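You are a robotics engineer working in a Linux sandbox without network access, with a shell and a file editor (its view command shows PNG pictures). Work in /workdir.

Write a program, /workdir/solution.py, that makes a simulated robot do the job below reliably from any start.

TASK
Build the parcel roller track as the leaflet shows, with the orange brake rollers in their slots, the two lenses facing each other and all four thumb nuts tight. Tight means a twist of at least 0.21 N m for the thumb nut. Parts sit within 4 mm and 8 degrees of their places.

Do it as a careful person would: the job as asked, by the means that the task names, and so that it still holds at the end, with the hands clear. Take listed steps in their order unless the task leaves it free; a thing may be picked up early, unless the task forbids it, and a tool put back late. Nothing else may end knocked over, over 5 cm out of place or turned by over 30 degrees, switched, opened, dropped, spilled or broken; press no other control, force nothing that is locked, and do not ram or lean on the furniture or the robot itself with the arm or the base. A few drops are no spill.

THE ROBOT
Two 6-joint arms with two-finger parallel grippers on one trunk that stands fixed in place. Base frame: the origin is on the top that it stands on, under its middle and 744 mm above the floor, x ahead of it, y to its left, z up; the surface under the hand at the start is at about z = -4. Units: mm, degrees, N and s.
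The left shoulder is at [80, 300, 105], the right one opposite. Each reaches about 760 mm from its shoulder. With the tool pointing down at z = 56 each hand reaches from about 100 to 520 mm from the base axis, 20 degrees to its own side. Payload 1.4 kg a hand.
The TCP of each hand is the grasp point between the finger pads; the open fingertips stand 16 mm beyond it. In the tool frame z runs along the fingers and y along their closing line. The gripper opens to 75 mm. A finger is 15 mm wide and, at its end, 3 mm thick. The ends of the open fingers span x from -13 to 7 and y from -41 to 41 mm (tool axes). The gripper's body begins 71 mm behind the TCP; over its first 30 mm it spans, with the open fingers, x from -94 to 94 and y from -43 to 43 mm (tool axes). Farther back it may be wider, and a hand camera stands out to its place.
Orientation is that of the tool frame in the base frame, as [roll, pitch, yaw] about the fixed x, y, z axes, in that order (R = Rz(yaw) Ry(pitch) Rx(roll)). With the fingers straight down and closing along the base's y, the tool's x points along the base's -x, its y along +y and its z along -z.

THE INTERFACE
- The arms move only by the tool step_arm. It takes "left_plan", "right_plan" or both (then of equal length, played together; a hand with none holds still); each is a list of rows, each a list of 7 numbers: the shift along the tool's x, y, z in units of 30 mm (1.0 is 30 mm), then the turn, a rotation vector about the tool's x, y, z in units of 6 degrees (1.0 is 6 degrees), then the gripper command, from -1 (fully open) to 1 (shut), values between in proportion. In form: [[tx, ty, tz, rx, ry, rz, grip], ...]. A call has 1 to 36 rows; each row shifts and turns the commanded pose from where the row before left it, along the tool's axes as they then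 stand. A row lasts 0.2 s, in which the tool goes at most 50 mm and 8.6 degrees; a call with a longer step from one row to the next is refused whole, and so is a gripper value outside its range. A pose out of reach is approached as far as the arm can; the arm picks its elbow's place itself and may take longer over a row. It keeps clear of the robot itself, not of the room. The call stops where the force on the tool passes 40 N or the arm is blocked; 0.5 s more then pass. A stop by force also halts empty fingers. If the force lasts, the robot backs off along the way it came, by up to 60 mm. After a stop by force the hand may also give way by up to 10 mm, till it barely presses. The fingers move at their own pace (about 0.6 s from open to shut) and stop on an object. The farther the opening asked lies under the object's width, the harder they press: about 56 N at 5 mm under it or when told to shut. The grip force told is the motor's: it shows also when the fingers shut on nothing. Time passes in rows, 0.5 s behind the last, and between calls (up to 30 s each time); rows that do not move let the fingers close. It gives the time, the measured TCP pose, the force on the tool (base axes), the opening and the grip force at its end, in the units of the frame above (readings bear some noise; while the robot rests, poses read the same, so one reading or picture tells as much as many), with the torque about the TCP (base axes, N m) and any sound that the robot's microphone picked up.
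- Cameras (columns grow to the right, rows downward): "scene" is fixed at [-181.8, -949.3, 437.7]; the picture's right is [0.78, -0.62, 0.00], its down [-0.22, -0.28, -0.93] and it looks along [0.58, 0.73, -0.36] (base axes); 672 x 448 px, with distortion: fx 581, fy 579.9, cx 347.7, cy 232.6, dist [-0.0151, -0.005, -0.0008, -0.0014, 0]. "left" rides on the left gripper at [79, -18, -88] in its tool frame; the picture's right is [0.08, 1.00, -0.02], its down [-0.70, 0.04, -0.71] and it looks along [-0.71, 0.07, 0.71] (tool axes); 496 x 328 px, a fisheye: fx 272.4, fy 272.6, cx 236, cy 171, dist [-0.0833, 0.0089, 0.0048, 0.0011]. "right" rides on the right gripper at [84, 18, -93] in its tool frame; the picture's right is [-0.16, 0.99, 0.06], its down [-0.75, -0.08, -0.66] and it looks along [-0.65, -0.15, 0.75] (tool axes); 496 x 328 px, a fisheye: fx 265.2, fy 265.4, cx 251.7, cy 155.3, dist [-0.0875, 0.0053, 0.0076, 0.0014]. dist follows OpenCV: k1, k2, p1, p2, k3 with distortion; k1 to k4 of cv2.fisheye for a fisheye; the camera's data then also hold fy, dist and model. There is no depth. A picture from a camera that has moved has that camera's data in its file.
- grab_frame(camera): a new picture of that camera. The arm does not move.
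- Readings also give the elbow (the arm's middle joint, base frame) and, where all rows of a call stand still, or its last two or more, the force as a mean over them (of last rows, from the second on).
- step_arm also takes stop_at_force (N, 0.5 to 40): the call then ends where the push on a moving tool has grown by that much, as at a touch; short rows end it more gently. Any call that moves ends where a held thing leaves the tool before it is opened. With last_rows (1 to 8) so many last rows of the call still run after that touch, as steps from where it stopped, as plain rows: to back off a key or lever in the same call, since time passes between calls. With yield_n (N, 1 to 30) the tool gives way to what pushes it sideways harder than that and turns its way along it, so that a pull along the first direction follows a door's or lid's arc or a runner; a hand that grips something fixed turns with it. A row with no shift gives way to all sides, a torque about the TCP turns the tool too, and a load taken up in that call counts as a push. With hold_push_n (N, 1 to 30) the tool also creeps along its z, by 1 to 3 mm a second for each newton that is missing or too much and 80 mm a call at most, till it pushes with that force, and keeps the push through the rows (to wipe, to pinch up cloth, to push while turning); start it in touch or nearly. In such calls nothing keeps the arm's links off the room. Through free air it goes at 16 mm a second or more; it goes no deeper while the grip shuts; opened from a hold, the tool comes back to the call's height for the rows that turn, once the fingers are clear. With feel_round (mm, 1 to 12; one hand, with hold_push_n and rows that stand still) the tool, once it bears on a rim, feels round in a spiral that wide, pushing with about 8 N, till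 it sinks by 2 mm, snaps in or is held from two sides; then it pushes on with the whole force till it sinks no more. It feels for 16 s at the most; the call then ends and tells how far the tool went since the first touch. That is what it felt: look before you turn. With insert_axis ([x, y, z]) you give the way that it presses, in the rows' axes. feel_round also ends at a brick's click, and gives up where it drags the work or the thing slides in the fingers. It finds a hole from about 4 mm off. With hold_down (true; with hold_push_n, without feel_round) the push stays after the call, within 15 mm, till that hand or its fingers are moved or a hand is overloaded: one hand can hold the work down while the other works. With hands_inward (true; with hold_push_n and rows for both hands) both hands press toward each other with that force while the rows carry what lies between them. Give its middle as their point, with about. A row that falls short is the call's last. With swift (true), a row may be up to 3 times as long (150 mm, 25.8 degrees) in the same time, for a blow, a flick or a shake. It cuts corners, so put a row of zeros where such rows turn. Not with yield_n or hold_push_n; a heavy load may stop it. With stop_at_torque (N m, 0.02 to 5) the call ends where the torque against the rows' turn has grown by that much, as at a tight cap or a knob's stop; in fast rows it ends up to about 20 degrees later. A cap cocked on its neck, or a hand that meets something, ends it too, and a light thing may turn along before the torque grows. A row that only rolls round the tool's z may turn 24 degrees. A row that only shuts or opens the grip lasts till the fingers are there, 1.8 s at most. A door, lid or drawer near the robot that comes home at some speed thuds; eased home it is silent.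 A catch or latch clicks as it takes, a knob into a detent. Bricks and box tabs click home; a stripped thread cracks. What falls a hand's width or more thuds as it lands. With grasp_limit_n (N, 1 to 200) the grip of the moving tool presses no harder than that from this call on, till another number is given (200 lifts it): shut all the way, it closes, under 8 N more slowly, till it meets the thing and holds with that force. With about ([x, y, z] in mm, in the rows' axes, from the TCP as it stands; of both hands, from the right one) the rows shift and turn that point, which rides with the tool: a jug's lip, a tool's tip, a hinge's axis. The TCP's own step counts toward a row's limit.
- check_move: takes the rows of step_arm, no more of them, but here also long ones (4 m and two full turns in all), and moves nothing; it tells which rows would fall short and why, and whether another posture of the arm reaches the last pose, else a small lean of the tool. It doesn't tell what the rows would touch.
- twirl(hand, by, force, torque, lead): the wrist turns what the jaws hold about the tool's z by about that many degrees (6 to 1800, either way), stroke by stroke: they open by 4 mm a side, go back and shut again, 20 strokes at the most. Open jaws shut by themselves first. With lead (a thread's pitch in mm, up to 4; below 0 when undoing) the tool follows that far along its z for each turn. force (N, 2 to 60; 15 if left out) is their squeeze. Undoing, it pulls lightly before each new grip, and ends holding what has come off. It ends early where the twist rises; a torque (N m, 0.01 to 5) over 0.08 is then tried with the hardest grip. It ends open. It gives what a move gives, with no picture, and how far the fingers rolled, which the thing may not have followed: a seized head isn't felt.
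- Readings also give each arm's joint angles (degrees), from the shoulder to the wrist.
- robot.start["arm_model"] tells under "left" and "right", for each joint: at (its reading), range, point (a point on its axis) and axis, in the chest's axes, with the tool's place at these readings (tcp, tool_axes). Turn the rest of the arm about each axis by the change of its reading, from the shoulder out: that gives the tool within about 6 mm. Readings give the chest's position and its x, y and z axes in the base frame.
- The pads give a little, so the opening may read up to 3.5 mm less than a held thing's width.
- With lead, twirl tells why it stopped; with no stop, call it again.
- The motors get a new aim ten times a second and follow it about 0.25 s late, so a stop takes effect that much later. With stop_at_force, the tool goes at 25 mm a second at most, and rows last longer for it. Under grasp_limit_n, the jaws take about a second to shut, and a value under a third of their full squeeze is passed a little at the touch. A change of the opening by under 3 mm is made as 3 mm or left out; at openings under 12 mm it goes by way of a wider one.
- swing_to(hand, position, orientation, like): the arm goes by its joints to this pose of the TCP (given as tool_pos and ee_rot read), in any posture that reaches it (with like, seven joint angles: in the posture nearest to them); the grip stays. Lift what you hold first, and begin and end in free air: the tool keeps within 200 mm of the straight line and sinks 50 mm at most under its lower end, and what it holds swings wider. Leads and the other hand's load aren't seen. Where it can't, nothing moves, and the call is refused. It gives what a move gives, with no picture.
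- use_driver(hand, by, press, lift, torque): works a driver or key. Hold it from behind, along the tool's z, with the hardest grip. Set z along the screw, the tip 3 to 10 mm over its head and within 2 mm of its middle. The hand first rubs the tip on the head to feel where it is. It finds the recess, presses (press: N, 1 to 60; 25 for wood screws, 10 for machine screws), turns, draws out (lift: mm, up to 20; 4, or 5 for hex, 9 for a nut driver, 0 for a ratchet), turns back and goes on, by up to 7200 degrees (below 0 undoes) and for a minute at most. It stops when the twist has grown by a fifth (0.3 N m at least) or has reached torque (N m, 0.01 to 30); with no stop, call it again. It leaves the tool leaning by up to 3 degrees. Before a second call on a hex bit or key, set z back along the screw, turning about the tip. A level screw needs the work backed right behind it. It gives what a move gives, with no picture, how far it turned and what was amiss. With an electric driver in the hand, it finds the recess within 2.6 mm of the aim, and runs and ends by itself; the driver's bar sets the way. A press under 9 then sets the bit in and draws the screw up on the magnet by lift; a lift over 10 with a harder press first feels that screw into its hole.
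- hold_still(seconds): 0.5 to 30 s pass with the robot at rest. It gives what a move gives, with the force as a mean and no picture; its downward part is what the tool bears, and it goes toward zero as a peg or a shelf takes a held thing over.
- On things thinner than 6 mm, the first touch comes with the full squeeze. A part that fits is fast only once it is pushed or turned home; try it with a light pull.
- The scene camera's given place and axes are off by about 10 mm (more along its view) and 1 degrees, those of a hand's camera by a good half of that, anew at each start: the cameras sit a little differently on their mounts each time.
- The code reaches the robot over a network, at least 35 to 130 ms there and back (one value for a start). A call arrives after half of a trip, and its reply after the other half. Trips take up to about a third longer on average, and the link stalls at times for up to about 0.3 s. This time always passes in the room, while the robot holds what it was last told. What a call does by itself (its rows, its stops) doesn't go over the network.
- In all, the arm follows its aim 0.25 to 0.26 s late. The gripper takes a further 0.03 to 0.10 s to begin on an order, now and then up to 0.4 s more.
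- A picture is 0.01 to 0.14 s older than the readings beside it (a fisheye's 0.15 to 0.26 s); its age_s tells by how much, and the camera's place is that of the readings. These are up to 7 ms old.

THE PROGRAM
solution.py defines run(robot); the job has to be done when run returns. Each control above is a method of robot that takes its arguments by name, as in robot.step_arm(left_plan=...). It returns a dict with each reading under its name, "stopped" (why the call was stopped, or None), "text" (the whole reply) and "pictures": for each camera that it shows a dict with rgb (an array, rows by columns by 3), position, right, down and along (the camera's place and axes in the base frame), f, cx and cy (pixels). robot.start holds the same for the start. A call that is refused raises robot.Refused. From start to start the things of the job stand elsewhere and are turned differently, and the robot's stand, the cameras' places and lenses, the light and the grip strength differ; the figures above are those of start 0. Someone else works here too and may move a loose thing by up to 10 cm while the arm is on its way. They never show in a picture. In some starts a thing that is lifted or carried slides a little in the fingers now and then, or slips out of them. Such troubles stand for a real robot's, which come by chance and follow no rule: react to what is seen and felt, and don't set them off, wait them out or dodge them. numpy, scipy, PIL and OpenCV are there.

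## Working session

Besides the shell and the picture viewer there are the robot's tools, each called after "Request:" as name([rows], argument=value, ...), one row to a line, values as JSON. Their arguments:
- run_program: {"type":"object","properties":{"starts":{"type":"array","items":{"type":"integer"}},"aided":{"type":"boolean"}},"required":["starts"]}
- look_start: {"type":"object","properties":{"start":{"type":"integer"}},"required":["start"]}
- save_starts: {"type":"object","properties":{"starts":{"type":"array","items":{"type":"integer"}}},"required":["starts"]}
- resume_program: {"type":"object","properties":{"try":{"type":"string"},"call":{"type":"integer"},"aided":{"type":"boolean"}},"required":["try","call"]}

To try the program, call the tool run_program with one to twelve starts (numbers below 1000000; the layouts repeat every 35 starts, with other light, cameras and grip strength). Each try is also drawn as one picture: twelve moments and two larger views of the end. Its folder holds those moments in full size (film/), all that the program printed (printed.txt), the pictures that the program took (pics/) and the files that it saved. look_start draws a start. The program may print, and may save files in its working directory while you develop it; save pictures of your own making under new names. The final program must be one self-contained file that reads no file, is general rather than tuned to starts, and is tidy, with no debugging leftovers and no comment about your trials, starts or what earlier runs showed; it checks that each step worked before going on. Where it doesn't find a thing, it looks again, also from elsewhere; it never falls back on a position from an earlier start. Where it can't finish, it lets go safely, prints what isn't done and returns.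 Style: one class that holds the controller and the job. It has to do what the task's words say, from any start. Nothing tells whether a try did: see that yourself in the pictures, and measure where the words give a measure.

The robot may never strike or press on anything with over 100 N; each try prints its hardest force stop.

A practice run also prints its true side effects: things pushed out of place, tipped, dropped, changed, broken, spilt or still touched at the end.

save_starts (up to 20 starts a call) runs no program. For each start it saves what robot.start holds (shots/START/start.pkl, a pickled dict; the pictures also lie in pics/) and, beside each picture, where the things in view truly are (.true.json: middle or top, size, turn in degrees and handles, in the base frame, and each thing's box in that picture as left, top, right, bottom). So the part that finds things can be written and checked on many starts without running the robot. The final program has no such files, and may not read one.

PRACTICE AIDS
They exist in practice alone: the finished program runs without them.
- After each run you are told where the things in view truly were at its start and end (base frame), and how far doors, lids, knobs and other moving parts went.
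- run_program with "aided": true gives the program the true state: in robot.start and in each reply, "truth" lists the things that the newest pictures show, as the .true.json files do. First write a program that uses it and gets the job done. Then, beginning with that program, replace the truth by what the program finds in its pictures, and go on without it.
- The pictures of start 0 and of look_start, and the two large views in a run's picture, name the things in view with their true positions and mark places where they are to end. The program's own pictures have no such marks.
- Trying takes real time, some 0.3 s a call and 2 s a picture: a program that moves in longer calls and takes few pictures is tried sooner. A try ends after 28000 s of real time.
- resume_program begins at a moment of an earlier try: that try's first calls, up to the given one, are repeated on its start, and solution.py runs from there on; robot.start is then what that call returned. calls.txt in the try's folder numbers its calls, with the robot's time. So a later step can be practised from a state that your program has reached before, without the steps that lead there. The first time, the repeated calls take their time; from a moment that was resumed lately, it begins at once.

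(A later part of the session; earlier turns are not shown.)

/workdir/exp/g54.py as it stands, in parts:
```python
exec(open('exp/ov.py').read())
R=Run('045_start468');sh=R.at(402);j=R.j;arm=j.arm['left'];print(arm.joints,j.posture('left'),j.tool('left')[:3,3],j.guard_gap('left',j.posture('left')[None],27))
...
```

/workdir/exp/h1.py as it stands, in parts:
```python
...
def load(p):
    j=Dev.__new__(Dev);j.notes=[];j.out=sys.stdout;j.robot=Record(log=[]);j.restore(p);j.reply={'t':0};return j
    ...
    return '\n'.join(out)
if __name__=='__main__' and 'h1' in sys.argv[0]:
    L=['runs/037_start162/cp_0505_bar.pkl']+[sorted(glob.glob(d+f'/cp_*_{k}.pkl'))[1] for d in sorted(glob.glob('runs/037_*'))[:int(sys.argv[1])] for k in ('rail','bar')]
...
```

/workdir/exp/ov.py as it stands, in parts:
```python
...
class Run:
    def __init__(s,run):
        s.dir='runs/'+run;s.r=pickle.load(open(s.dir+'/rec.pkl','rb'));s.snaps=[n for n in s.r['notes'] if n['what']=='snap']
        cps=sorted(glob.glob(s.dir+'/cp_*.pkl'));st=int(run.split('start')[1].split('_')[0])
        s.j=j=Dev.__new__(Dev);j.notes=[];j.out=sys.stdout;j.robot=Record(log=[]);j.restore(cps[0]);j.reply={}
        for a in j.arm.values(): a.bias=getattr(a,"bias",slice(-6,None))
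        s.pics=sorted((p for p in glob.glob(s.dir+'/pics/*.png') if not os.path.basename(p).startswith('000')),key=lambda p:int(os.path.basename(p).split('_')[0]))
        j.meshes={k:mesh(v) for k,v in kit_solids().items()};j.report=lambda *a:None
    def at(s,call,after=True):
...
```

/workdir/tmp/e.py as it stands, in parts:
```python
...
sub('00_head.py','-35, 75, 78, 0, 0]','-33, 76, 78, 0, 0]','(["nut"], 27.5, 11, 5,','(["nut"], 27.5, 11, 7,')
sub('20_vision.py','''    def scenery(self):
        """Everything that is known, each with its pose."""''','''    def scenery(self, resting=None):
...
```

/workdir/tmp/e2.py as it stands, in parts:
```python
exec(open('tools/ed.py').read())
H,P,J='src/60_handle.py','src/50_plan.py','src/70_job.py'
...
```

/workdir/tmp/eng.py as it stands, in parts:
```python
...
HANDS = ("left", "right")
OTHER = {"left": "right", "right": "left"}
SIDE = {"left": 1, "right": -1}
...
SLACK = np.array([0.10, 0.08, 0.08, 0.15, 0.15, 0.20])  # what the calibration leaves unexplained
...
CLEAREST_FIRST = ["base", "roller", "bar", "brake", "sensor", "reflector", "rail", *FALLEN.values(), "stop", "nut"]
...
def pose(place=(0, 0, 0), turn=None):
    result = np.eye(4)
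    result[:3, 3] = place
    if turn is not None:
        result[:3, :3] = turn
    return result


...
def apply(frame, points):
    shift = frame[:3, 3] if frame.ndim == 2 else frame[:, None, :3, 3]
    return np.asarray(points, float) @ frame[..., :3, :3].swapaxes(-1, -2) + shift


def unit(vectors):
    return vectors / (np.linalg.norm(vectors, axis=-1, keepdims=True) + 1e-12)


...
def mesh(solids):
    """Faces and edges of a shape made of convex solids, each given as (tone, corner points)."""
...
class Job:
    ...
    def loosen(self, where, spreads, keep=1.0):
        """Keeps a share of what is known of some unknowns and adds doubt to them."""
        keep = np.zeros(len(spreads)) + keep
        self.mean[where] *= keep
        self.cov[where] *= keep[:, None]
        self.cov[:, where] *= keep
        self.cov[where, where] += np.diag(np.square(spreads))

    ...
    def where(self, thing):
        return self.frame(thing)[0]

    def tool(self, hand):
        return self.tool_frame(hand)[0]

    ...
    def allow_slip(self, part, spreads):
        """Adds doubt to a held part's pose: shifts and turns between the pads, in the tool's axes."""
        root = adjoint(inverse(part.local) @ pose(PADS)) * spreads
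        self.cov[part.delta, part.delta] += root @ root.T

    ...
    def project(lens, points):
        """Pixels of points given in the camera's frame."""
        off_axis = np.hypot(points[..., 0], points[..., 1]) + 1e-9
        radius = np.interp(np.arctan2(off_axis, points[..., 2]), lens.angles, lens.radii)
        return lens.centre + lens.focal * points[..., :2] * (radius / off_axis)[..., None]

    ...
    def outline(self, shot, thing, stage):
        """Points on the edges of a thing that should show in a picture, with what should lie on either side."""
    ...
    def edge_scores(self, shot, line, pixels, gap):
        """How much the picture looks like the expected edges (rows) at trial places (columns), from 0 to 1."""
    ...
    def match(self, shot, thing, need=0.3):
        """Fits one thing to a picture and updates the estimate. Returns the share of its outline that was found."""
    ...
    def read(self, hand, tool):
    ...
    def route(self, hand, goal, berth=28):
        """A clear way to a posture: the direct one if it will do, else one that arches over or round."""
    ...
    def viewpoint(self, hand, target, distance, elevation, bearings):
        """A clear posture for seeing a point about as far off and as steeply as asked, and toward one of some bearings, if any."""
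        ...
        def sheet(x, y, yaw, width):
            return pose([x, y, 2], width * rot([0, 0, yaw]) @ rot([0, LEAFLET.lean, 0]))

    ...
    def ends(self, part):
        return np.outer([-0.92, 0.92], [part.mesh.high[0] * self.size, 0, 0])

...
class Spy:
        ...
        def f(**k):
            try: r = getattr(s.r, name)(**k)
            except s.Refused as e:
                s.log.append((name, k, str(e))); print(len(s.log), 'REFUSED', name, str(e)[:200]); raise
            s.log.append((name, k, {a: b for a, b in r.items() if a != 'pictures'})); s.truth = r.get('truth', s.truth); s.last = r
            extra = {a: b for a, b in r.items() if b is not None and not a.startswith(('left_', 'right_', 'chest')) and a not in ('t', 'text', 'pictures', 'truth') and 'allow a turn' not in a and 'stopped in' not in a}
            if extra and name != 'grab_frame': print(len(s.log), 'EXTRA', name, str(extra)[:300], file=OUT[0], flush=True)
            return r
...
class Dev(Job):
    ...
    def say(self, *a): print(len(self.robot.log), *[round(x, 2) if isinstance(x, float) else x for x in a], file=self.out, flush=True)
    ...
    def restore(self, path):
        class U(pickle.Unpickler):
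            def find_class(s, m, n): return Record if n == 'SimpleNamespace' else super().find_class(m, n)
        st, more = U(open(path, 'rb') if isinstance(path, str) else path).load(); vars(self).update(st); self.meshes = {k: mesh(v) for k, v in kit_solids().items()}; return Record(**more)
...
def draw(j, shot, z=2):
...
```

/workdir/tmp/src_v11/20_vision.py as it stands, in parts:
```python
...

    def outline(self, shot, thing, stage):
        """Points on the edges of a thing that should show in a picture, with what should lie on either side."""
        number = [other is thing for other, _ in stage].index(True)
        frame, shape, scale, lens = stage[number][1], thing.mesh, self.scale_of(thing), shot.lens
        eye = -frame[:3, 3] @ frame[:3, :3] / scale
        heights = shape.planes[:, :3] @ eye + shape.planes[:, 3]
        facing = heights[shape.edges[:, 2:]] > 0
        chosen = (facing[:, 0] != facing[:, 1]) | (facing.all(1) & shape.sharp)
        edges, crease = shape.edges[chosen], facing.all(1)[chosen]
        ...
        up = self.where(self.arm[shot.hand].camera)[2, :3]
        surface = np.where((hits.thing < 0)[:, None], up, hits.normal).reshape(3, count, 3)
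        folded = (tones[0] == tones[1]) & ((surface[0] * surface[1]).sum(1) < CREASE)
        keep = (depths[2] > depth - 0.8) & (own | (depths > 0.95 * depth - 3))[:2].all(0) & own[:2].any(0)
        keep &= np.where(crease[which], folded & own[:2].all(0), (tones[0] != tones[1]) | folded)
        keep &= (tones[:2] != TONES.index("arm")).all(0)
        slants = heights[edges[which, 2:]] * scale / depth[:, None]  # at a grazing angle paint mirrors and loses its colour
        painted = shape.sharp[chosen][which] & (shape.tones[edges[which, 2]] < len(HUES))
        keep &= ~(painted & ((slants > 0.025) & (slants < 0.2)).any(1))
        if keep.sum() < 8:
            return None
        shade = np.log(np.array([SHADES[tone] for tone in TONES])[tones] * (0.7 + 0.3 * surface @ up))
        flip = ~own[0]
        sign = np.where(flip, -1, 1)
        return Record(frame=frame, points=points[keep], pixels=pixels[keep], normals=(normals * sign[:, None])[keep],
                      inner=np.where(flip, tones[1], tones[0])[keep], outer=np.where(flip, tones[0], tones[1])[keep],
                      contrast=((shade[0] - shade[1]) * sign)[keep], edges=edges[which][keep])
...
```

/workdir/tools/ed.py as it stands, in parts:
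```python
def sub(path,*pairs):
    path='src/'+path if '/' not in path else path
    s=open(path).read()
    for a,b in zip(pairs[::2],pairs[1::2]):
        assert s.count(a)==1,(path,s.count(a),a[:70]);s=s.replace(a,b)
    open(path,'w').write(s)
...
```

```bash
cd /workdir; cat exp/h1.py | head -20; cat > exp/w60.py <<'E'
# watcher pictures of held beams: share as function of lengthwise slide
exec(open('exp/ov.py').read().split("if __name__")[0])
from multiprocessing import Pool
def cases(run):
    R=Run(run);out=[];last=-99
    for n in R.snaps:
        h=n['held'][1-HANDS.index(n['hand'])]
        if h and n['parts'][h][0] in ('rail','bar') and 'after' in n:
            if n['call']-last>16: out.append((n['call'],h))
            last=n['call']
    return R,out
def setup(R,call,h):
    j=R.j;cp=max(p for p in glob.glob(R.dir+'/cp_*.pkl') if int(p.split('cp_')[1][:4])<=call)
    k=Dev.__new__(Dev);k.restore(cp);sh=R.at(call,after=False);n=len(j.mean);C=np.zeros((n,n));m=min(n,len(k.cov));C[:m,:m]=k.cov[:m,:m];j.cov=C
    part=j.parts[h];hand=part.parent
    for a,ka in zip(j.arm.values(),k.arm.values()): a.held=None;a.bias=ka.bias
    j.arm[hand].held=part;keep=j.mean.copy()
    j.loosen(part.delta,np.zeros(6),0.0);j.allow_slip(part,[1,0.4,0.7,0.4,0.7,0.3])
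    for a in j.arm.values(): j.loosen(a.slack,SLACK,0.0)
    j.mean=keep
    for t in sorted(j.parts,key=lambda t:CLEAREST_FIRST.index(t.kind)):
        if t is part: break
        if t is j.base or t.parent is j.base: j.match(sh,t)
    return j,sh,part
def one(run):
    R,cs=cases(run);o=[]
    for call,h in cs:
        j,sh,part=setup(R,call,h);st=(j.mean,j.cov);res=[];x0=j.mean[part.delta][0]
        for s in (0,-7,7,-14,14,-21,21,-28,28):
            j.mean,j.cov=st[0].copy(),st[1].copy();j.mean[part.delta.start]+=s;j.loosen(part.delta,[2.5*(s!=0),0,0,0,0,0])
            sc=j.match(sh,part) or 0;res.append((sc,j.mean[part.delta][0]-x0))
        res=np.array(res);far=res[np.abs(res[:,1]-res[0,1])>3];b=far[far[:,0].argmax()] if len(far) else (0,0)
        o.append((run,call,part.kind,res[0,0],res[0,1],b[0],b[1]))
    return o
if __name__=='__main__':
    runs=[d[5:] for d in sorted(glob.glob('runs/054_*')+glob.glob('runs/050_*'))]
    with Pool(2) as p: O=sum(p.map(one,runs,1),[])
    pickle.dump(O,open('tmp/w60.pkl','wb'))
    print(len(O),np.percentile([o[5]-o[3] for o in O],[5,25,50,75,95]),np.percentile([o[3] for o in O],[5,25,50,75,95]))
    for o in sorted(O,key=lambda o:o[3]-o[5])[:25]: print(*o[:3],*np.round(o[3:],2))
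E
time OMP_NUM_THREADS=1 python3 exp/w60.py
```

```text
exec(open('exp/off.py').read())
def load(p):
    j=Dev.__new__(Dev);j.notes=[];j.out=sys.stdout;j.robot=Record(log=[]);j.restore(p);j.reply={'t':0};return j
def one(p):
    out=[]
    for flip in (0,180):
        j=load(p);kind=p.split('_')[-1][:-4];seats=[s for s in sum(j.steps,[]) if s.kind==kind and not s.done];b=j.loose(kind)[0]
        b.kind=FALLEN[kind];b.mesh=j.meshes[b.kind];j.attach(b,None,b.local@nudge(j.mean[b.delta])@pose(turn=rot([0,0,flip])),np.ones(6))
        take=j.ways_off(b);m=j.transfer(b,None,take,take)
        if np.isinf(m.cost): out.append(f'{p[5:]} {flip} NO TAKE');continue
        h=m.hand;T=j.where(b)@m.take@m.grip;j.arm[h].joints=j.arm[h].joints+j.posture_for(h,T)-j.posture(h);j.arm[OTHER[h]].joints=REST[OTHER[h]]
        j.take_over(m);j.arm[h].width=FITS[b.kind].width*j.size;j.arm[h].fingers.mesh=finger_mesh(round(j.arm[h].width));j.arm[h].joints=j.arm[h].joints+j.above(h,T,50)-j.posture(h)
        j.recast(b,kind);t=time.time();w=j.ways_from(h);mv=j.next_move([b],[w],seats)
        if np.isinf(mv.cost): out.append(f'{p[5:]} {flip} {h} NO PASS {np.isfinite(w.costs).sum()}');continue
        q=w.postures[mv.choice];r1=j.route(h,q) is not None;j.arm[h].joints=j.arm[h].joints+q-j.posture(h);s=j.above(mv.hand,j.where(b)@mv.take@mv.grip@pose([0,0,-70]),0)
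        out.append(f'{p[14:17]} {kind} {flip} {h} {m.cost:.1f} x{m.grip[0,3]:.0f} t{m.grip[0,2]:.1f}| {mv.cost:.1f} {bool(mv.seat.parent)} x{mv.grip[0,3]:.0f} t{mv.grip[0,2]:.1f} {np.round(j.gaps[mv.choice])} cl {j.clearance(mv.hand,s[None])[0]:.0f} route {r1} {j.route(mv.hand,s) is not None} z {j.tool(h)[2,2]:.1f} x {j.where(b)[2,0]:.1f} {time.time()-t:.0f}s')
    return '\n'.join(out)
if __name__=='__main__' and 'h1' in sys.argv[0]:
    L=['runs/037_start162/cp_0505_bar.pkl']+[sorted(glob.glob(d+f'/cp_*_{k}.pkl'))[1] for d in sorted(glob.glob('runs/037_*'))[:int(sys.argv[1])] for k in ('rail','bar')]
    print('\n'.join(par(one,L)))
78 [-0.27 -0.15 -0.08 -0.    0.02] [0.59 0.68 0.73 0.78 0.89]
054_start737 714 bar 0.66 0.08 0.69 21.25
054_start737 659 bar 0.69 0.06 0.72 -5.34
054_start739 177 rail 0.81 -0.37 0.83 -3.6
054_start743 507 bar 0.8 0.09 0.82 -14.17
054_start737 179 rail 0.7 -0.4 0.72 -3.66
054_start750 538 bar 0.67 0.0 0.69 -7.0
050_start611 547 bar 0.77 -0.1 0.78 5.03
054_start737 907 bar 0.83 0.29 0.84 -28.59
054_start746 176 rail 0.58 0.01 0.58 -5.64
050_start622 532 bar 0.91 -0.59 0.91 -27.47
050_start608 139 rail 0.65 -0.21 0.65 -3.79
054_start746 547 bar 0.79 0.04 0.79 -28.02
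054_start743 464 bar 0.74 1.08 0.74 -14.04
054_start740 573 bar 0.83 0.2 0.83 -6.0
054_start759 484 bar 0.74 1.06 0.74 -20.66
054_start750 580 bar 0.82 1.43 0.82 -27.44
054_start749 138 rail 0.0 0.0 0.0 -7.0
054_start745 469 bar 0.76 -0.06 0.76 -21.25
054_start735 179 rail 0.7 -0.05 0.7 4.43
050_start166 512 bar 0.77 -0.01 0.77 6.96
050_start622 486 bar 0.72 0.63 0.72 -17.62
054_start742 484 bar 0.8 0.01 0.79 -4.68
054_start742 527 bar 0.95 0.5 0.95 -6.58
054_start746 137 rail 0.7 -0.0 0.69 -34.67
050_start608 534 bar 0.56 1.76 0.56 5.41
real	0m18.049s
user	0m34.073s
sys	0m0.358s
```

```bash
cd /workdir; cat > exp/ovm.py <<'E'
# ovm.py cols zoom run:call ...
exec(open('exp/ov.py').read().split("if __name__")[0])
ims=[];RS={}
for a in sys.argv[3:]:
    r,c=a.split(':');r=glob.glob(f'runs/{r.split("_")[0]}_start{r.split("_")[1]}')[0][5:];R=RS.setdefault(r,None) or Run(r);RS[r]=R
    sh=R.at(int(c));R.j.furniture=[]
    if os.environ.get('RAW'): R.j.parts=[]
    im=draw(R.j,sh,float(sys.argv[2]))[::-1,::-1].copy();cv2.putText(im,f"{a} {sh.hand}",(4,16),0,.55,(0,255,255),1);ims.append(im)
sheet(ims,int(sys.argv[1]))
E
OMP_NUM_THREADS=1 python3 exp/ovm.py 3 1.25 054_737:714 054_737:659 054_743:507 050_622:532 054_746:547 054_759:484 054_750:580 054_745:469 054_749:138
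```

```text
(no output)
```

View /workdir/tmp/a.png

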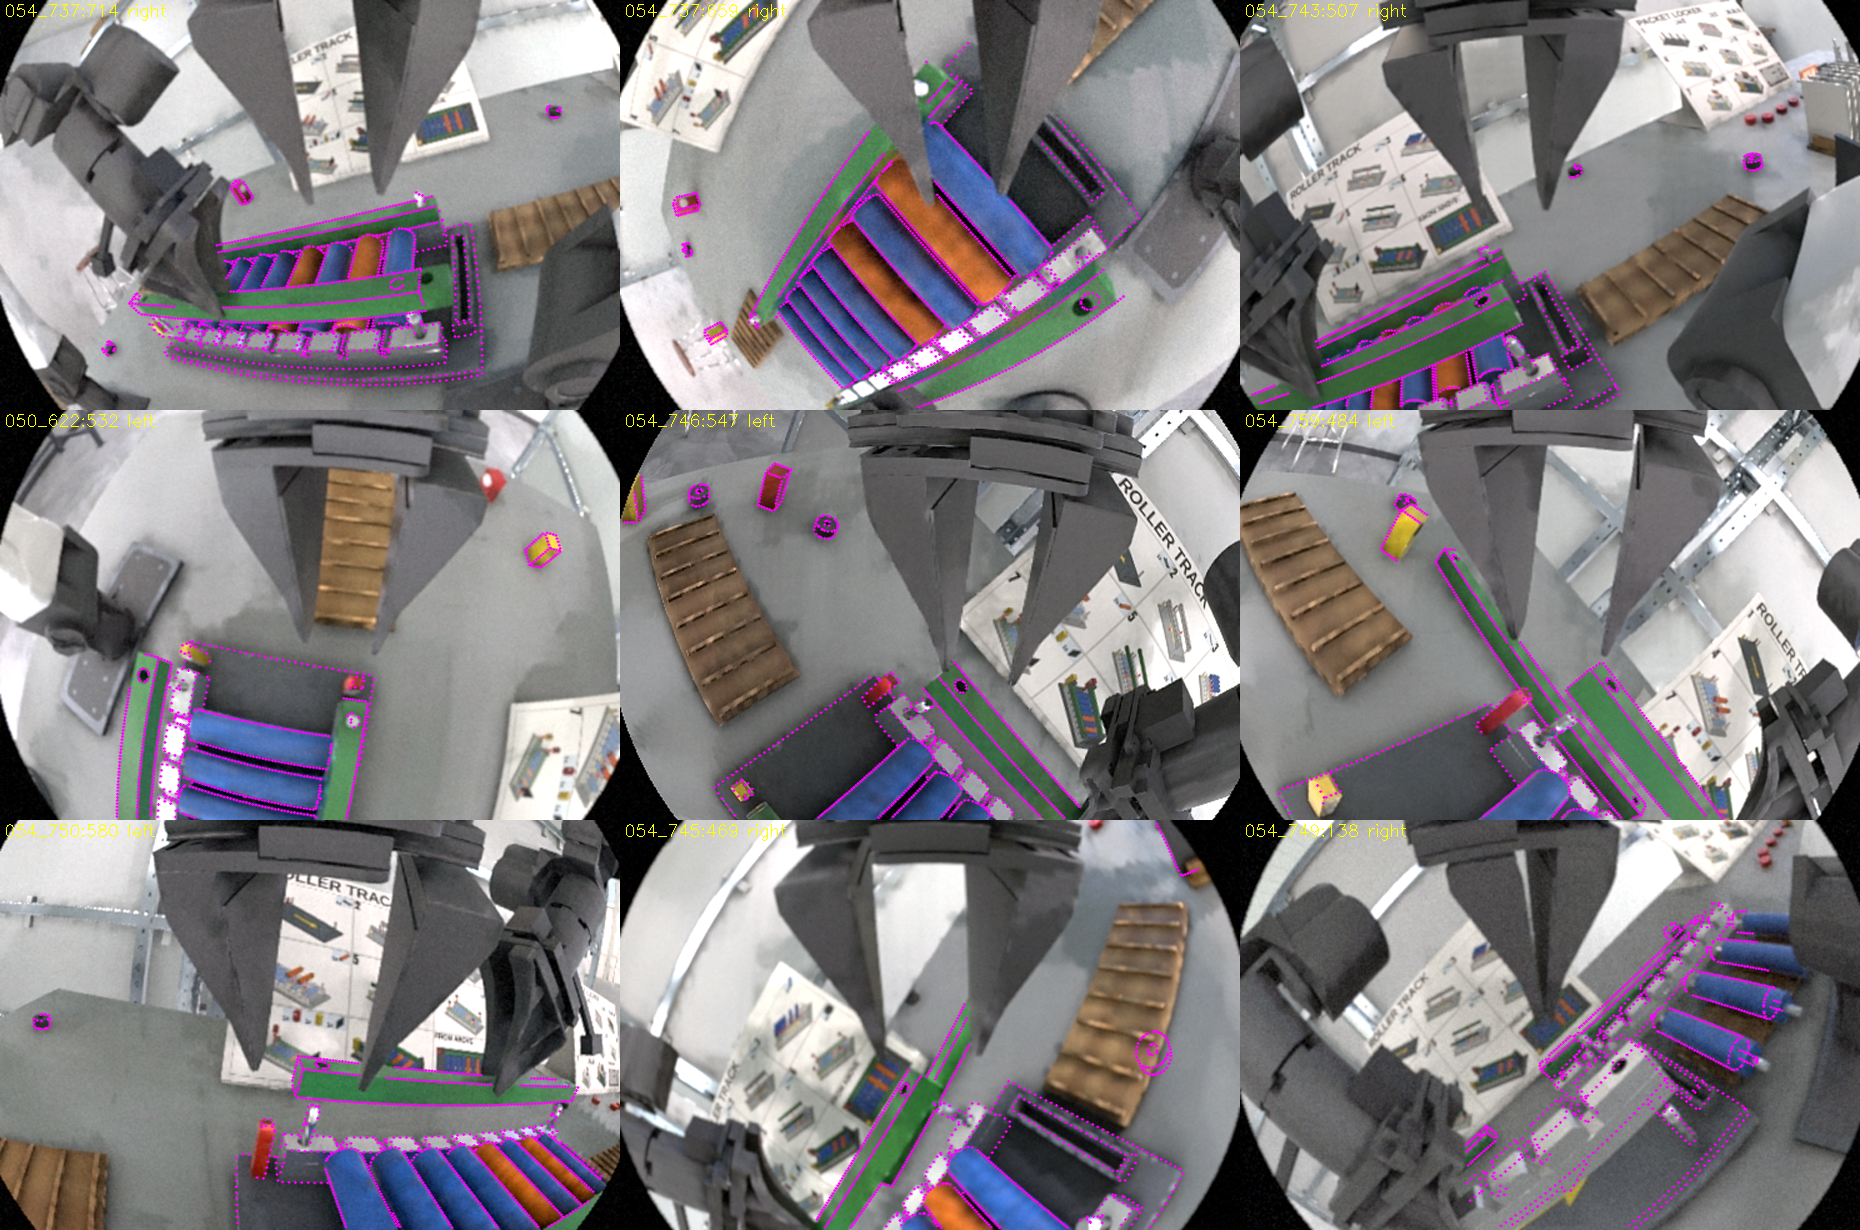

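```bash
cd /workdir; cat > exp/w61.py <<'E'
exec(open('exp/w60.py').read().split("def one")[0])
S=np.arange(-30,31,1.0)
def profile(j,sh,beam):
    stage=j.stage(sh);out=[]
    for s in S:
        line=j.outline(sh,beam,[(t,f@pose([s*(t is beam),0,0])) for t,f in stage])
        if line is None: out.append((0,0));continue
        across=np.abs(unit(np.diff(beam.mesh.corners[line.edges[:,:2]],axis=1))[:,0,0])<0.9
        sc=j.edge_scores(sh,line,line.pixels[:,None],2.0)[across,0]
        out.append((sc.sum(),len(sc)))
    return np.array(out)
def one(run):
    R,cs=cases(run);o=[]
    for call,h in cs:
        j,sh,part=setup(R,call,h);share=j.match(sh,part);t=time.time()
        o.append((run,call,part.kind,share,profile(j,sh,part),time.time()-t))
    return o
if __name__=='__main__':
    runs=[d[5:] for d in sorted(glob.glob('runs/054_*')+glob.glob('runs/050_*')+glob.glob('runs/04[25]_*')+glob.glob('runs/037_*'))]
    with Pool(2) as p: O=sum(p.map(one,runs,1),[])
    pickle.dump(O,open('tmp/w61.pkl','wb'));print(len(O),np.mean([o[-1] for o in O]))
E
cat > exp/w62.py <<'E'
import pickle,numpy as np,sys
O=pickle.load(open('tmp/w61.pkl','rb'));S=np.arange(-30,31,1.0);b=float(sys.argv[1])
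for kind in ('bar','rail'):
    rows=[]
    for run,call,k,share,P,_ in O:
        if k!=kind: continue
        e=P[:,0]-b*P[:,1];near=np.abs(S)<=2;i=np.where(near,-99,e).argmax()
        rows.append((e[i]-e[near].max(),run,call,share,e[near].max(),e[i],S[i],P[30,1],S[near][e[near].argmax()]))
    print(kind,len(rows),np.percentile([r[0] for r in rows],[5,25,50,75,95]).round(1),'near',np.percentile([r[4] for r in rows],[5,25,50,75,95]).round(1),'pos',np.percentile([r[-1] for r in rows],[5,25,50,75,95]))
    for r in sorted(rows,reverse=True)[:9]: print(' ',round(r[0],1),r[1],r[2],np.round([r[3] or 0,*r[4:]],1))
E
time OMP_NUM_THREADS=1 python3 exp/w61.py; python3 exp/w62.py 0.3
```

```text
191 0.5484057546286059
bar 99 [-15.8  -9.   -6.3  -1.5   2.8] near [-1.8  2.7  6.3 10.6 16.3] pos [-1. -1.  0.  0.  2.]
  11.7 037_start162 1340 [ 0.7 -4.1  7.6  5.  20.   2. ]
  7.8 054_start737 714 [ 0.6 -4.7  3.1 25.  22.   1. ]
  3.8 045_start468 692 [ 0.6 -1.8  2.   4.   6.   0. ]
  3.4 050_start166 512 [ 0.8 -1.5  1.9 21.   7.   2. ]
  3.0 054_start740 573 [ 0.8  1.3  4.3  7.  16.   2. ]
  2.8 042_start227 440 [ 0.7  0.3  3.1 30.  24.   0. ]
  2.2 037_start148 447 [ 0.7  0.7  2.9 10.  12.   2. ]
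  1.9 054_start750 538 [ 0.7 -2.1 -0.2 19.   8.   1. ]
  1.2 037_start153 1006 [ 0.8 -0.6  0.6 -6.   6.  -2. ]
rail 92 [-23.9 -19.  -14.1  -9.7  -4.2] near [ 7.5 16.3 24.2 29.9 39.4] pos [-1.  0.  0.  1.  1.]
  6.3 054_start749 138 [ 0.  -0.9  5.3  6.  80.   2. ]
  0.8 042_start190 136 [ 0.5  5.7  6.5  8.  30.   1. ]
  -3.8 042_start227 178 [ 0.7  7.1  3.3 27.  41.   0. ]
  -4.0 042_start185 179 [ 0.7  9.1  5.1 15.  43.   1. ]
  -4.0 054_start742 178 [ 0.7 15.6 11.6  3.  48.   1. ]
  -4.3 042_start180 135 [ 0.6 11.8  7.5  3.  45.   1. ]
  -4.5 050_start164 182 [ 0.6 13.9  9.4  3.  57.   1. ]
  -5.3 054_start745 181 [  0.6   6.9   1.6 -27.   53.    0. ]
  -5.8 054_start746 176 [ 0.6 20.5 14.7 -3.  79.   1. ]
real	1m8.930s
user	2m14.482s
sys	0m0.609s
```

```bash
cd /workdir; cat > exp/w63.py <<'E'
# zoomed crops round the watched end: w63.py run:call ...
exec(open('exp/w61.py').read().split("def one(run):\n    R,cs=cases(run);o=[]\n    for call,h in cs:\n        j,sh,part=setup(R,call,h);share")[0])
ims=[]
for a in sys.argv[1:]:
    r,c=a.split(':');R,cs=cases(f'{r.split("_")[0]}_start{r.split("_")[1]}');h=dict(cs)[int(c)];j,sh,part=setup(R,int(c),h);j.match(sh,part)
    line=j.outline(sh,part,j.stage(sh));E=apply(line.frame,j.ends(part)+(0,0,10));p=j.project(sh.lens,E[np.linalg.norm(E,axis=1).argmin()])
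    Z=4;M=np.array([[Z,0,200-Z*p[0]],[0,Z,160-Z*p[1]]]);im=cv2.warpAffine(np.clip(sh.layers['rgb'][...,::-1]*1.4,0,255).astype(np.uint8),M,(400,320),flags=cv2.INTER_CUBIC)
    across=np.abs(unit(np.diff(part.mesh.corners[line.edges[:,:2]],axis=1))[:,0,0])<0.9
    for q,k in zip(line.pixels,across): cv2.circle(im,tuple(np.round(M@np.r_[q,1]).astype(int).tolist()),1+int(k),(0,255,255) if k else (255,0,255),-1)
    cv2.putText(im,a,(4,16),0,.55,(0,255,255),1);P=profile(j,sh,part);e=P[:,0]-.3*P[:,1]
    cv2.polylines(im,[np.column_stack([200+6*S,280-4*e]).astype(np.int32)],False,(255,255,255));cv2.line(im,(200,270),(200,290),(0,0,255));cv2.line(im,(20,280),(380,280),(0,0,255));ims.append(im)
sheet(ims,4)
E
OMP_NUM_THREADS=1 python3 exp/w63.py 037_162:1340 054_737:714 054_737:659 045_468:692 050_166:512 054_740:573 042_227:440 037_148:447 054_750:538 037_153:1006 042_190:136 054_749:138
```

```text
(no output)
```

View /workdir/tmp/a.png

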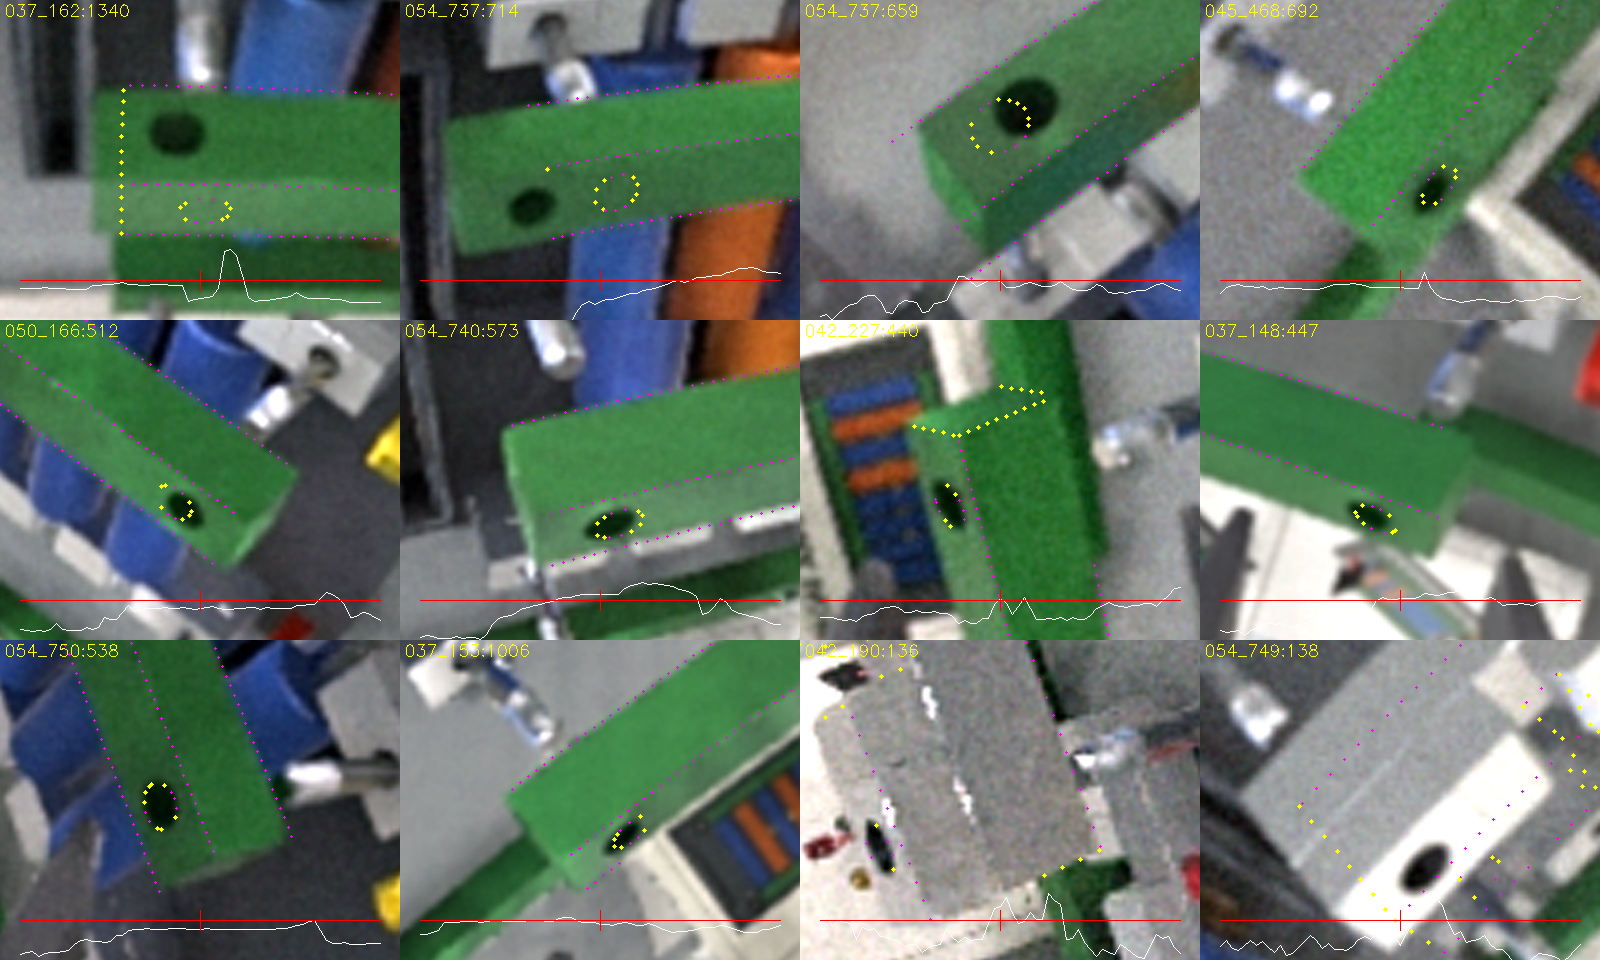

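```bash
cd /workdir; python3 - <<'E'
exec(open('tools/ed.py').read())
sub('20_vision.py','def outline(self, shot, thing, stage):','def outline(self, shot, thing, stage, grazing=0.2):','(slants < 0.2)','(slants < grazing)')
sub('exp/w61.py',"for t,f in stage])","for t,f in stage],0)","sc=j.edge_scores(sh,line,line.pixels[:,None],2.0)[across,0]","sc=j.edge_scores(sh,line,line.pixels[:,None]+np.array([-1,0,1])[:,None]*line.normals[:,None],2.0)[across]",
"out.append((sc.sum(),len(sc)))","out.append((sc[:,1].sum(),len(sc),sc.max(1).sum() if len(sc) else 0))","out.append((0,0))","out.append((0,0,0))")
sub('exp/w62.py',"e=P[:,0]","e=P[:,int(sys.argv[2])]")
E
head -12 exp/off.py; python3 build.py full; time OMP_NUM_THREADS=1 python3 exp/w61.py; python3 exp/w62.py 0.3 0;python3 exp/w62.py 0.2 0 | head -10; python3 exp/w62.py 0.3 2 | head -10
```

```text
import glob,pickle,sys
_s=''.join(open(f).read() for f in sorted(glob.glob('src/*.py')))+open('dev/common.py').read()+open('dev/aid.py').read()
open('tmp/eng.py','w').write(_s);exec(compile(_s,'tmp/eng.py','exec'))
def job(st): return Dev(Record(start=pickle.load(open(f'shots/{st}/start.pkl','rb')),Refused=KeyError))
def things(s):
    import json;best=[]
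    for c in ('scene','left','right'):
        for t in json.load(open(f'shots/{s}/pics/000_{c}.true.json'))['things']:
            if not any(b['name']==t['name'] and b['centre']==t['centre'] for b in best): best.append(t)
    return best
def load_pic(path):
    import json;d=json.load(open(path.replace('.png','.json')));d=d.get('camera_data',d);d['rgb']=cv2.imread(path)[...,::-1];return d
191 0.5626243171891617
bar 99 [-16.1 -10.9  -7.1  -3.6   0.5] near [ 0.9  4.7  7.2 11.6 16.2] pos [-2. -1.  0.  0.  2.]
  19.0 054_start737 714 [ 0.6 -8.2 10.8 17.  45.   0. ]
  16.9 054_start737 659 [ 0.7 -5.3 11.6 -5.  35.  -2. ]
  11.7 037_start162 1340 [ 0.7 -4.1  7.6  5.  20.   2. ]
  1.8 042_start192 519 [ 0.9  6.7  8.5  3.  21.   2. ]
  0.8 050_start611 547 [ 0.8  2.9  3.8 -6.  10.  -2. ]
  0.4 037_start162 480 [ 0.7  0.9  1.3 27.   7.  -1. ]
  0.3 037_start153 1006 [ 0.8  2.6  2.8  3.  12.   1. ]
  0.2 042_start227 440 [ 0.7  0.3  0.5  4.  24.   0. ]
  0.2 045_start209 451 [ 0.7  5.7  5.9 -3.  16.  -1. ]
rail 92 [-23.9 -19.  -14.1  -9.7  -4.2] near [ 7.5 16.3 24.2 29.9 39.4] pos [-1.  0.  0.  1.  1.]
  6.3 054_start749 138 [ 0.  -0.9  5.3  6.  80.   2. ]
  0.8 042_start190 136 [ 0.5  5.7  6.5  8.  30.   1. ]
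  -3.8 042_start227 178 [ 0.7  7.1  3.3 27.  41.   0. ]
  -4.0 042_start185 179 [ 0.7  9.1  5.1 15.  43.   1. ]
  -4.0 054_start742 178 [ 0.7 15.6 11.6  3.  48.   1. ]
  -4.3 042_start180 135 [ 0.6 11.8  7.5  3.  45.   1. ]
  -4.5 050_start164 182 [ 0.6 13.9  9.4  3.  57.   1. ]
  -5.3 054_start745 181 [  0.6   6.9   1.6 -27.   53.    0. ]
  -5.8 054_start746 176 [ 0.6 20.5 14.7 -3.  79.   1. ]
bar 99 [-16.4 -10.8  -7.2  -3.9   0.5] near [ 2.5  6.5  9.9 15.4 20.9] pos [-2. -1.  0.  0.  2.]
  18.7 054_start737 714 [ 0.6 -3.7 15.  17.  45.   0. ]
  17.0 054_start737 659 [ 0.7 -1.8 15.2 -5.  35.  -2. ]
  11.8 037_start162 1340 [ 0.7 -2.1  9.7  5.  20.   2. ]
  1.8 042_start192 519 [ 0.9  9.4 11.2  3.  21.   2. ]
  0.8 050_start611 547 [ 0.8  4.   4.9 -6.  10.  -2. ]
  0.4 037_start162 480 [ 0.7  1.6  2.  27.   7.  -1. ]
  0.4 037_start153 1006 [ 0.8  3.7  4.   3.  12.   1. ]
  0.3 042_start227 440 [ 0.7  2.7  3.   4.  24.   0. ]
  0.3 045_start209 451 [ 0.7  7.3  7.6 -3.  16.  -2. ]
bar 99 [-10.7  -6.4  -3.5  -1.5   0.8] near [ 1.4  5.4  8.6 12.8 18.6] pos [-2. -1.  0.  1.  2.]
  19.3 054_start737 714 [ 0.6 -5.7 13.6 16.  45.   0. ]
  15.1 054_start737 659 [ 0.7 -1.2 13.9 -6.  35.  -2. ]
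  11.6 037_start162 1340 [ 0.7 -3.3  8.2  4.  20.   2. ]
  1.3 037_start153 1006 [ 0.8  3.5  4.9  3.  12.   2. ]
  1.0 037_start162 480 [ 0.7  1.   2.  24.   7.   1. ]
  0.8 050_start611 547 [ 0.8  3.5  4.3 -7.  10.  -2. ]
  0.6 045_start372 505 [ 0.8 16.5 17.1  3.  42.   2. ]
  0.5 045_start468 692 [ 0.6  4.8  5.3  3.  18.   2. ]
  0.1 042_start227 440 [ 0.7  1.4  1.5  4.  24.   0. ]
real	1m10.084s
user	2m17.553s
sys	0m0.426s
```

```bash
cd /workdir; grep -H "watch1" runs/05[04]_*/say.txt runs/04[25]_*/say.txt | cut -c1-50; cat > exp/w64.py <<'E'
exec(open('exp/w60.py').read().split("def one")[0])
import re
C=[]
for f in sorted(glob.glob('runs/05[04]_*/say.txt')+glob.glob('runs/04[25]_*/say.txt')):
    L=[int(l.split()[0]) for l in open(f) if 'watch1' in l]
    if L: C.append((f.split('/')[1],L[0]))
for run,call in C:
    R=Run(run);R.at(call);j=R.j;n=R.note;holder=n['hand'];part=j.parts[n['held'][HANDS.index(holder)]];j.arm[holder].held=part
    hand,sight=OTHER[holder],j.where(j.arm[holder].camera)[:3,2]
    ends=sorted(apply(j.where(part),j.ends(part)),key=lambda p:-SIDE[hand]*p[1]);o=''
    for e,end in enumerate(ends):
      for dist,el,bear in ((190,35,1),(270,35,1),(190,60,0),(270,60,0),(350,45,0)):
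        ok=rt=0
        for _ in range(3):
            across=np.degrees(np.arctan2(sight[1],sight[0]))+j.random.normal([90,-90],15)
            q=j.viewpoint(hand,end,dist,el,across if bear else ());ok+=q is not None;rt+=q is not None and j.route(hand,q) is not None
        o+=f' {ok}{rt}'
      o+=' |'
    print(run,call,part.kind,holder,ends[0].round(),j.tool(holder)[:3,3].round(),o)
E
time OMP_NUM_THREADS=1 python3 exp/w64.py
```

```text
runs/050_start611/say.txt:173 watch1 [ 0.4 -0.7 80
runs/054_start736/say.txt:523 watch1 [ 1.2  0.7 46
runs/054_start737/say.txt:541 watch1 [-0.6  0.8 46
runs/054_start737/say.txt:568 watch1 [-0.7  1.1 42
runs/054_start737/say.txt:610 watch1 [-1.3  0.  44
runs/054_start740/say.txt:532 watch1 [-2.8 -2.2 32
runs/042_start190/say.txt:172 watch1 [-0.5 -1.2 79
runs/042_start191/say.txt:482 watch1 [ 0.8 -1.3 45
runs/045_start226/say.txt:133 watch1 [-1.5  0.2 80
runs/045_start468/say.txt:1023 watch1 [ 1.8  0.4 2
042_start190 172 rail left [ 191. -334.   98.] [ 219. -180.  117.]  11 11 11 00 00 | 00 10 00 00 10 |
042_start191 482 bar right [173. 187.  99.] [185.  22. 122.]  11 21 33 33 11 | 00 00 00 22 33 |
045_start226 133 rail right [170. 188.  95.] [182.  26. 117.]  11 21 00 22 11 | 00 00 00 11 22 |
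045_start468 1023 nut right [167.  39.  79.] [167.  25.  98.]  00 30 00 00 31 | 00 30 00 00 30 |
050_start611 173 rail right [171. 185.  94.] [183.  21. 116.]  00 00 11 11 11 | 00 11 00 00 22 |
054_start736 523 bar left [ 148. -186.   90.] [140. -26. 114.]  22 11 00 00 00 | 00 11 00 11 33 |
054_start737 541 bar left [ 137. -181.   89.] [165. -23. 116.]  00 00 00 00 00 | 00 00 00 11 33 |
054_start740 532 brake left [ 288. -155.   70.] [ 351. -145.   79.]  00 11 00 00 00 | 33 33 33 33 33 |
real	0m32.890s
user	0m31.739s
sys	0m0.670s
```

```bash
cd /workdir; awk '$1>=1000 && $1<=1050' runs/054_start746/say.txt | cut -c1-170 | head -24; cat > exp/s60.py <<'E'
# lateral offsets at accepted sunk / down lines, and nut offsets after letting go
import glob,re,numpy as np,collections
S=collections.defaultdict(list)
for f in sorted(glob.glob('runs/05[04]_*/say.txt')+glob.glob('runs/04[25]_*/say.txt')+glob.glob('runs/03[57]_*/say.txt')):
    kind=None;last={}
    for l in open(f):
        w=l.split()
        if len(w)<3: continue
        if w[1]=='==' and w[2] not in('strokes','rake'): kind=w[3] if w[2]=='pass' else w[2]
        if ' sd ' in l:
            v=np.array(re.findall(r'\[([^\]]*)\]',l)[0].split(),float).reshape(2,3);last[w[1][:4]]=(np.linalg.norm(v.mean(0)[:2]),f[5:17],w[0])
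        if w[1]=='after':
            for k in('sunk','down'): S[kind,k].append(last[k])
            v=np.array(re.findall(r'\[([^\]]*)\]',l)[0].split(),float)
            if kind=='nut': S[kind,'after'].append((np.linalg.norm(v[:2]),f[5:17],w[0]));S[kind,'z'].append((v[2],f[5:17],w[0]));S[kind,'-sh'].append((-float(w[3].replace('None','2')),f[5:17],w[0]))
for k in sorted(S): print(k,len(S[k]),[(round(float(a),1),b[:3]+b[9:],c) for a,b,c in sorted(S[k],reverse=True)[:4]])
E
python3 exp/s60.py
```

```text
1000 == nut right 15.07 [ 0.67  0.   -0.74] [-6.02  0.   17.7 ] [ 657.84 -489.05] to [156. -69.] True t 2007.1
1011 at grip 0.86 [-0.86 -0.55  0.95  0.1   0.37 -0.13]
1012 width 25.3 27.53
1014 held 0.59 [ 1.28 -0.06  0.38  0.02 -0.07 -0.01]
1017 hover [ -2.6 -13.5  50.6  -2.8 -13.6  47.6] sd 1.1 sh [0.71 0.49] [-12.3   0.2   2.2   0.1   6.4  -0.2] [ 0.1  0.2 -0. ] [-0.8, 0.5, -0.1]
1019 near [ 0.  -1.3 23.1  0.1 -1.3 22.8] sd 1.0 sh [0.59 0.37] [-12.8   0.2   2.4   0.1   6.5  -0.2] [ 0.1  0.2 -0. ] [0.7, -0.4, -0.5]
1023 set [ 0.3  0.  17.6 -0.8  0.2 17.1] sd 1.1 sh [0.6  0.31] [-13.    0.4   2.4   0.1   6.6  -0.1] [ 0.   0.2 -0. ] [-2.3, 1.2, -1.7]
1024 in [ 1.2  0.4 12.4 -0.4  0.8 12. ] sd 1.1 sh [0.6  0.31] [-13.    0.4   2.4   0.1   6.6  -0.1] [ 0.   0.2 -0. ] [0.5, 1.0, -0.4]
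1026 sunk7 [ 3.2 16.8  6.8  3.6 16.5 10. ] sd 1.4 sh [0.68 0.32] [ 2.2  0.1  0.1 -0.1  0.  -0.7] [ 0.1  0.2 -0. ] [0.9, 0.3, 0.2]
1029 down [ 1.5 16.9  6.9  1.  16.9  8.9] sd 1.1 sh [0.66 0.32] [ 2.7  0.1  0.1 -0.2  0.2 -0.8] [ 0.1  0.2 -0. ] [-0.2, 0.3, 0.2]
1032 after 0 0.71 [-18.35   2.62  -6.01   1.72  -0.14  -5.66] base [10.2  -3.04  0.    0.    0.   -0.27]
1032 == strokes right [-0.1   0.   -0.99] [-130. -385.]
1041 wrench [-0.01, 0.03, 0.01] [0.4, -0.8, -0.6] [ 0.24  0.29 -0.34  0.25  0.06  0.51]
1042 wrench [0.01, 0.04, 0.04] [0.2, -0.5, -1.7] [ 0.39  0.26 -0.38  0.24  0.12  0.75]
1043 wrench [-0.03, 0.03, 0.04] [0.4, -1.3, -0.9] [ 0.12  0.1  -0.36  0.19 -0.08  0.45]
1044 wrench [-0.06, 0.03, 0.05] [1.2, -1.6, -0.9] [ 0.22  0.21 -0.47  0.25 -0.06  0.74]
1045 wrench [-0.03, -0.02, 0.05] [0.5, -0.1, 0.0] [ 0.32  0.23 -0.59  0.3  -0.07  0.94]
1047 stroke False 255.0 [ 2.92  7.75  3.39  2.21 -1.04 -0.47] 0.0
('bar', 'down') 117 [(2.7, '054740', '701'), (2.7, '037149', '457'), (2.3, '037160', '531'), (2.2, '050612', '477')]
('bar', 'sunk') 117 [(2.9, '042191', '495'), (2.6, '050611', '596'), (2.2, '050166', '532'), (2.0, '037160', '528')]
('brake', 'down') 119 [(3.9, '042192', '468'), (3.7, '045409', '403'), (3.7, '050611', '413'), (3.7, '042192', '498')]
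('brake', 'sunk') 119 [(4.5, '045226', '425'), (4.1, '037148', '387'), (3.9, '042180', '397'), (3.8, '035142', '447')]
('nut', '-sh') 231 [(-0.4, '042192', '668'), (-0.5, '045468', '1217'), (-0.6, '042190', '1199'), (-0.6, '037157', '538')]
('nut', 'after') 231 [(18.5, '054746', '1032'), (2.8, '054745', '871'), (2.7, '035143', '741'), (2.6, '045261', '1115')]
('nut', 'down') 231 [(16.9, '054746', '1029'), (8.3, '042185', '1184'), (3.9, '054745', '868'), (3.0, '037157', '855')]
('nut', 'sunk') 231 [(17.0, '054746', '1026'), (3.4, '054745', '865'), (3.1, '054745', '1184'), (2.8, '050617', '991')]
('nut', 'z') 231 [(3.2, '035150', '1065'), (3.2, '042192', '822'), (3.1, '054745', '1196'), (3.1, '042192', '1154')]
('rail', 'down') 120 [(2.4, '035145', '247'), (2.2, '050612', '153'), (2.2, '050622', '164'), (2.1, '037149', '181')]
('rail', 'sunk') 120 [(1.8, '054745', '155'), (1.7, '035156', '188'), (1.6, '050617', '189'), (1.6, '045409', '152')]
('reflector', 'down') 54 [(3.2, '045226', '1362'), (2.9, '054740', '1336'), (2.7, '054749', '1328'), (2.7, '050612', '1179')]
('reflector', 'sunk') 54 [(2.3, '035156', '1061'), (2.2, '050612', '1176'), (2.2, '035144', '1266'), (2.1, '054740', '1333')]
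('roller', 'down') 360 [(4.3, '035163', '318'), (4.0, '037151', '311'), (3.9, '037149', '268'), (3.9, '054737', '261')]
('roller', 'sunk') 360 [(5.0, '042180', '280'), (5.0, '037152', '392'), (4.8, '045372', '298'), (4.6, '050164', '280')]
('sensor', 'down') 54 [(10.4, '042182', '1143'), (6.0, '045468', '1906'), (4.1, '035156', '1101'), (3.8, '054740', '1366')]
('sensor', 'sunk') 54 [(2.6, '035156', '1098'), (2.5, '037158', '1261'), (2.4, '035145', '1196'), (2.3, '054740', '1363')]
('stop', 'down') 55 [(3.5, '054759', '1224'), (2.0, '050611', '1431'), (1.7, '035156', '1140'), (1.6, '037161', '1360')]
('stop', 'sunk') 55 [(11.4, '054759', '1221'), (3.0, '035143', '1262'), (2.0, '035142', '1177'), (2.0, '050611', '1428')]
```

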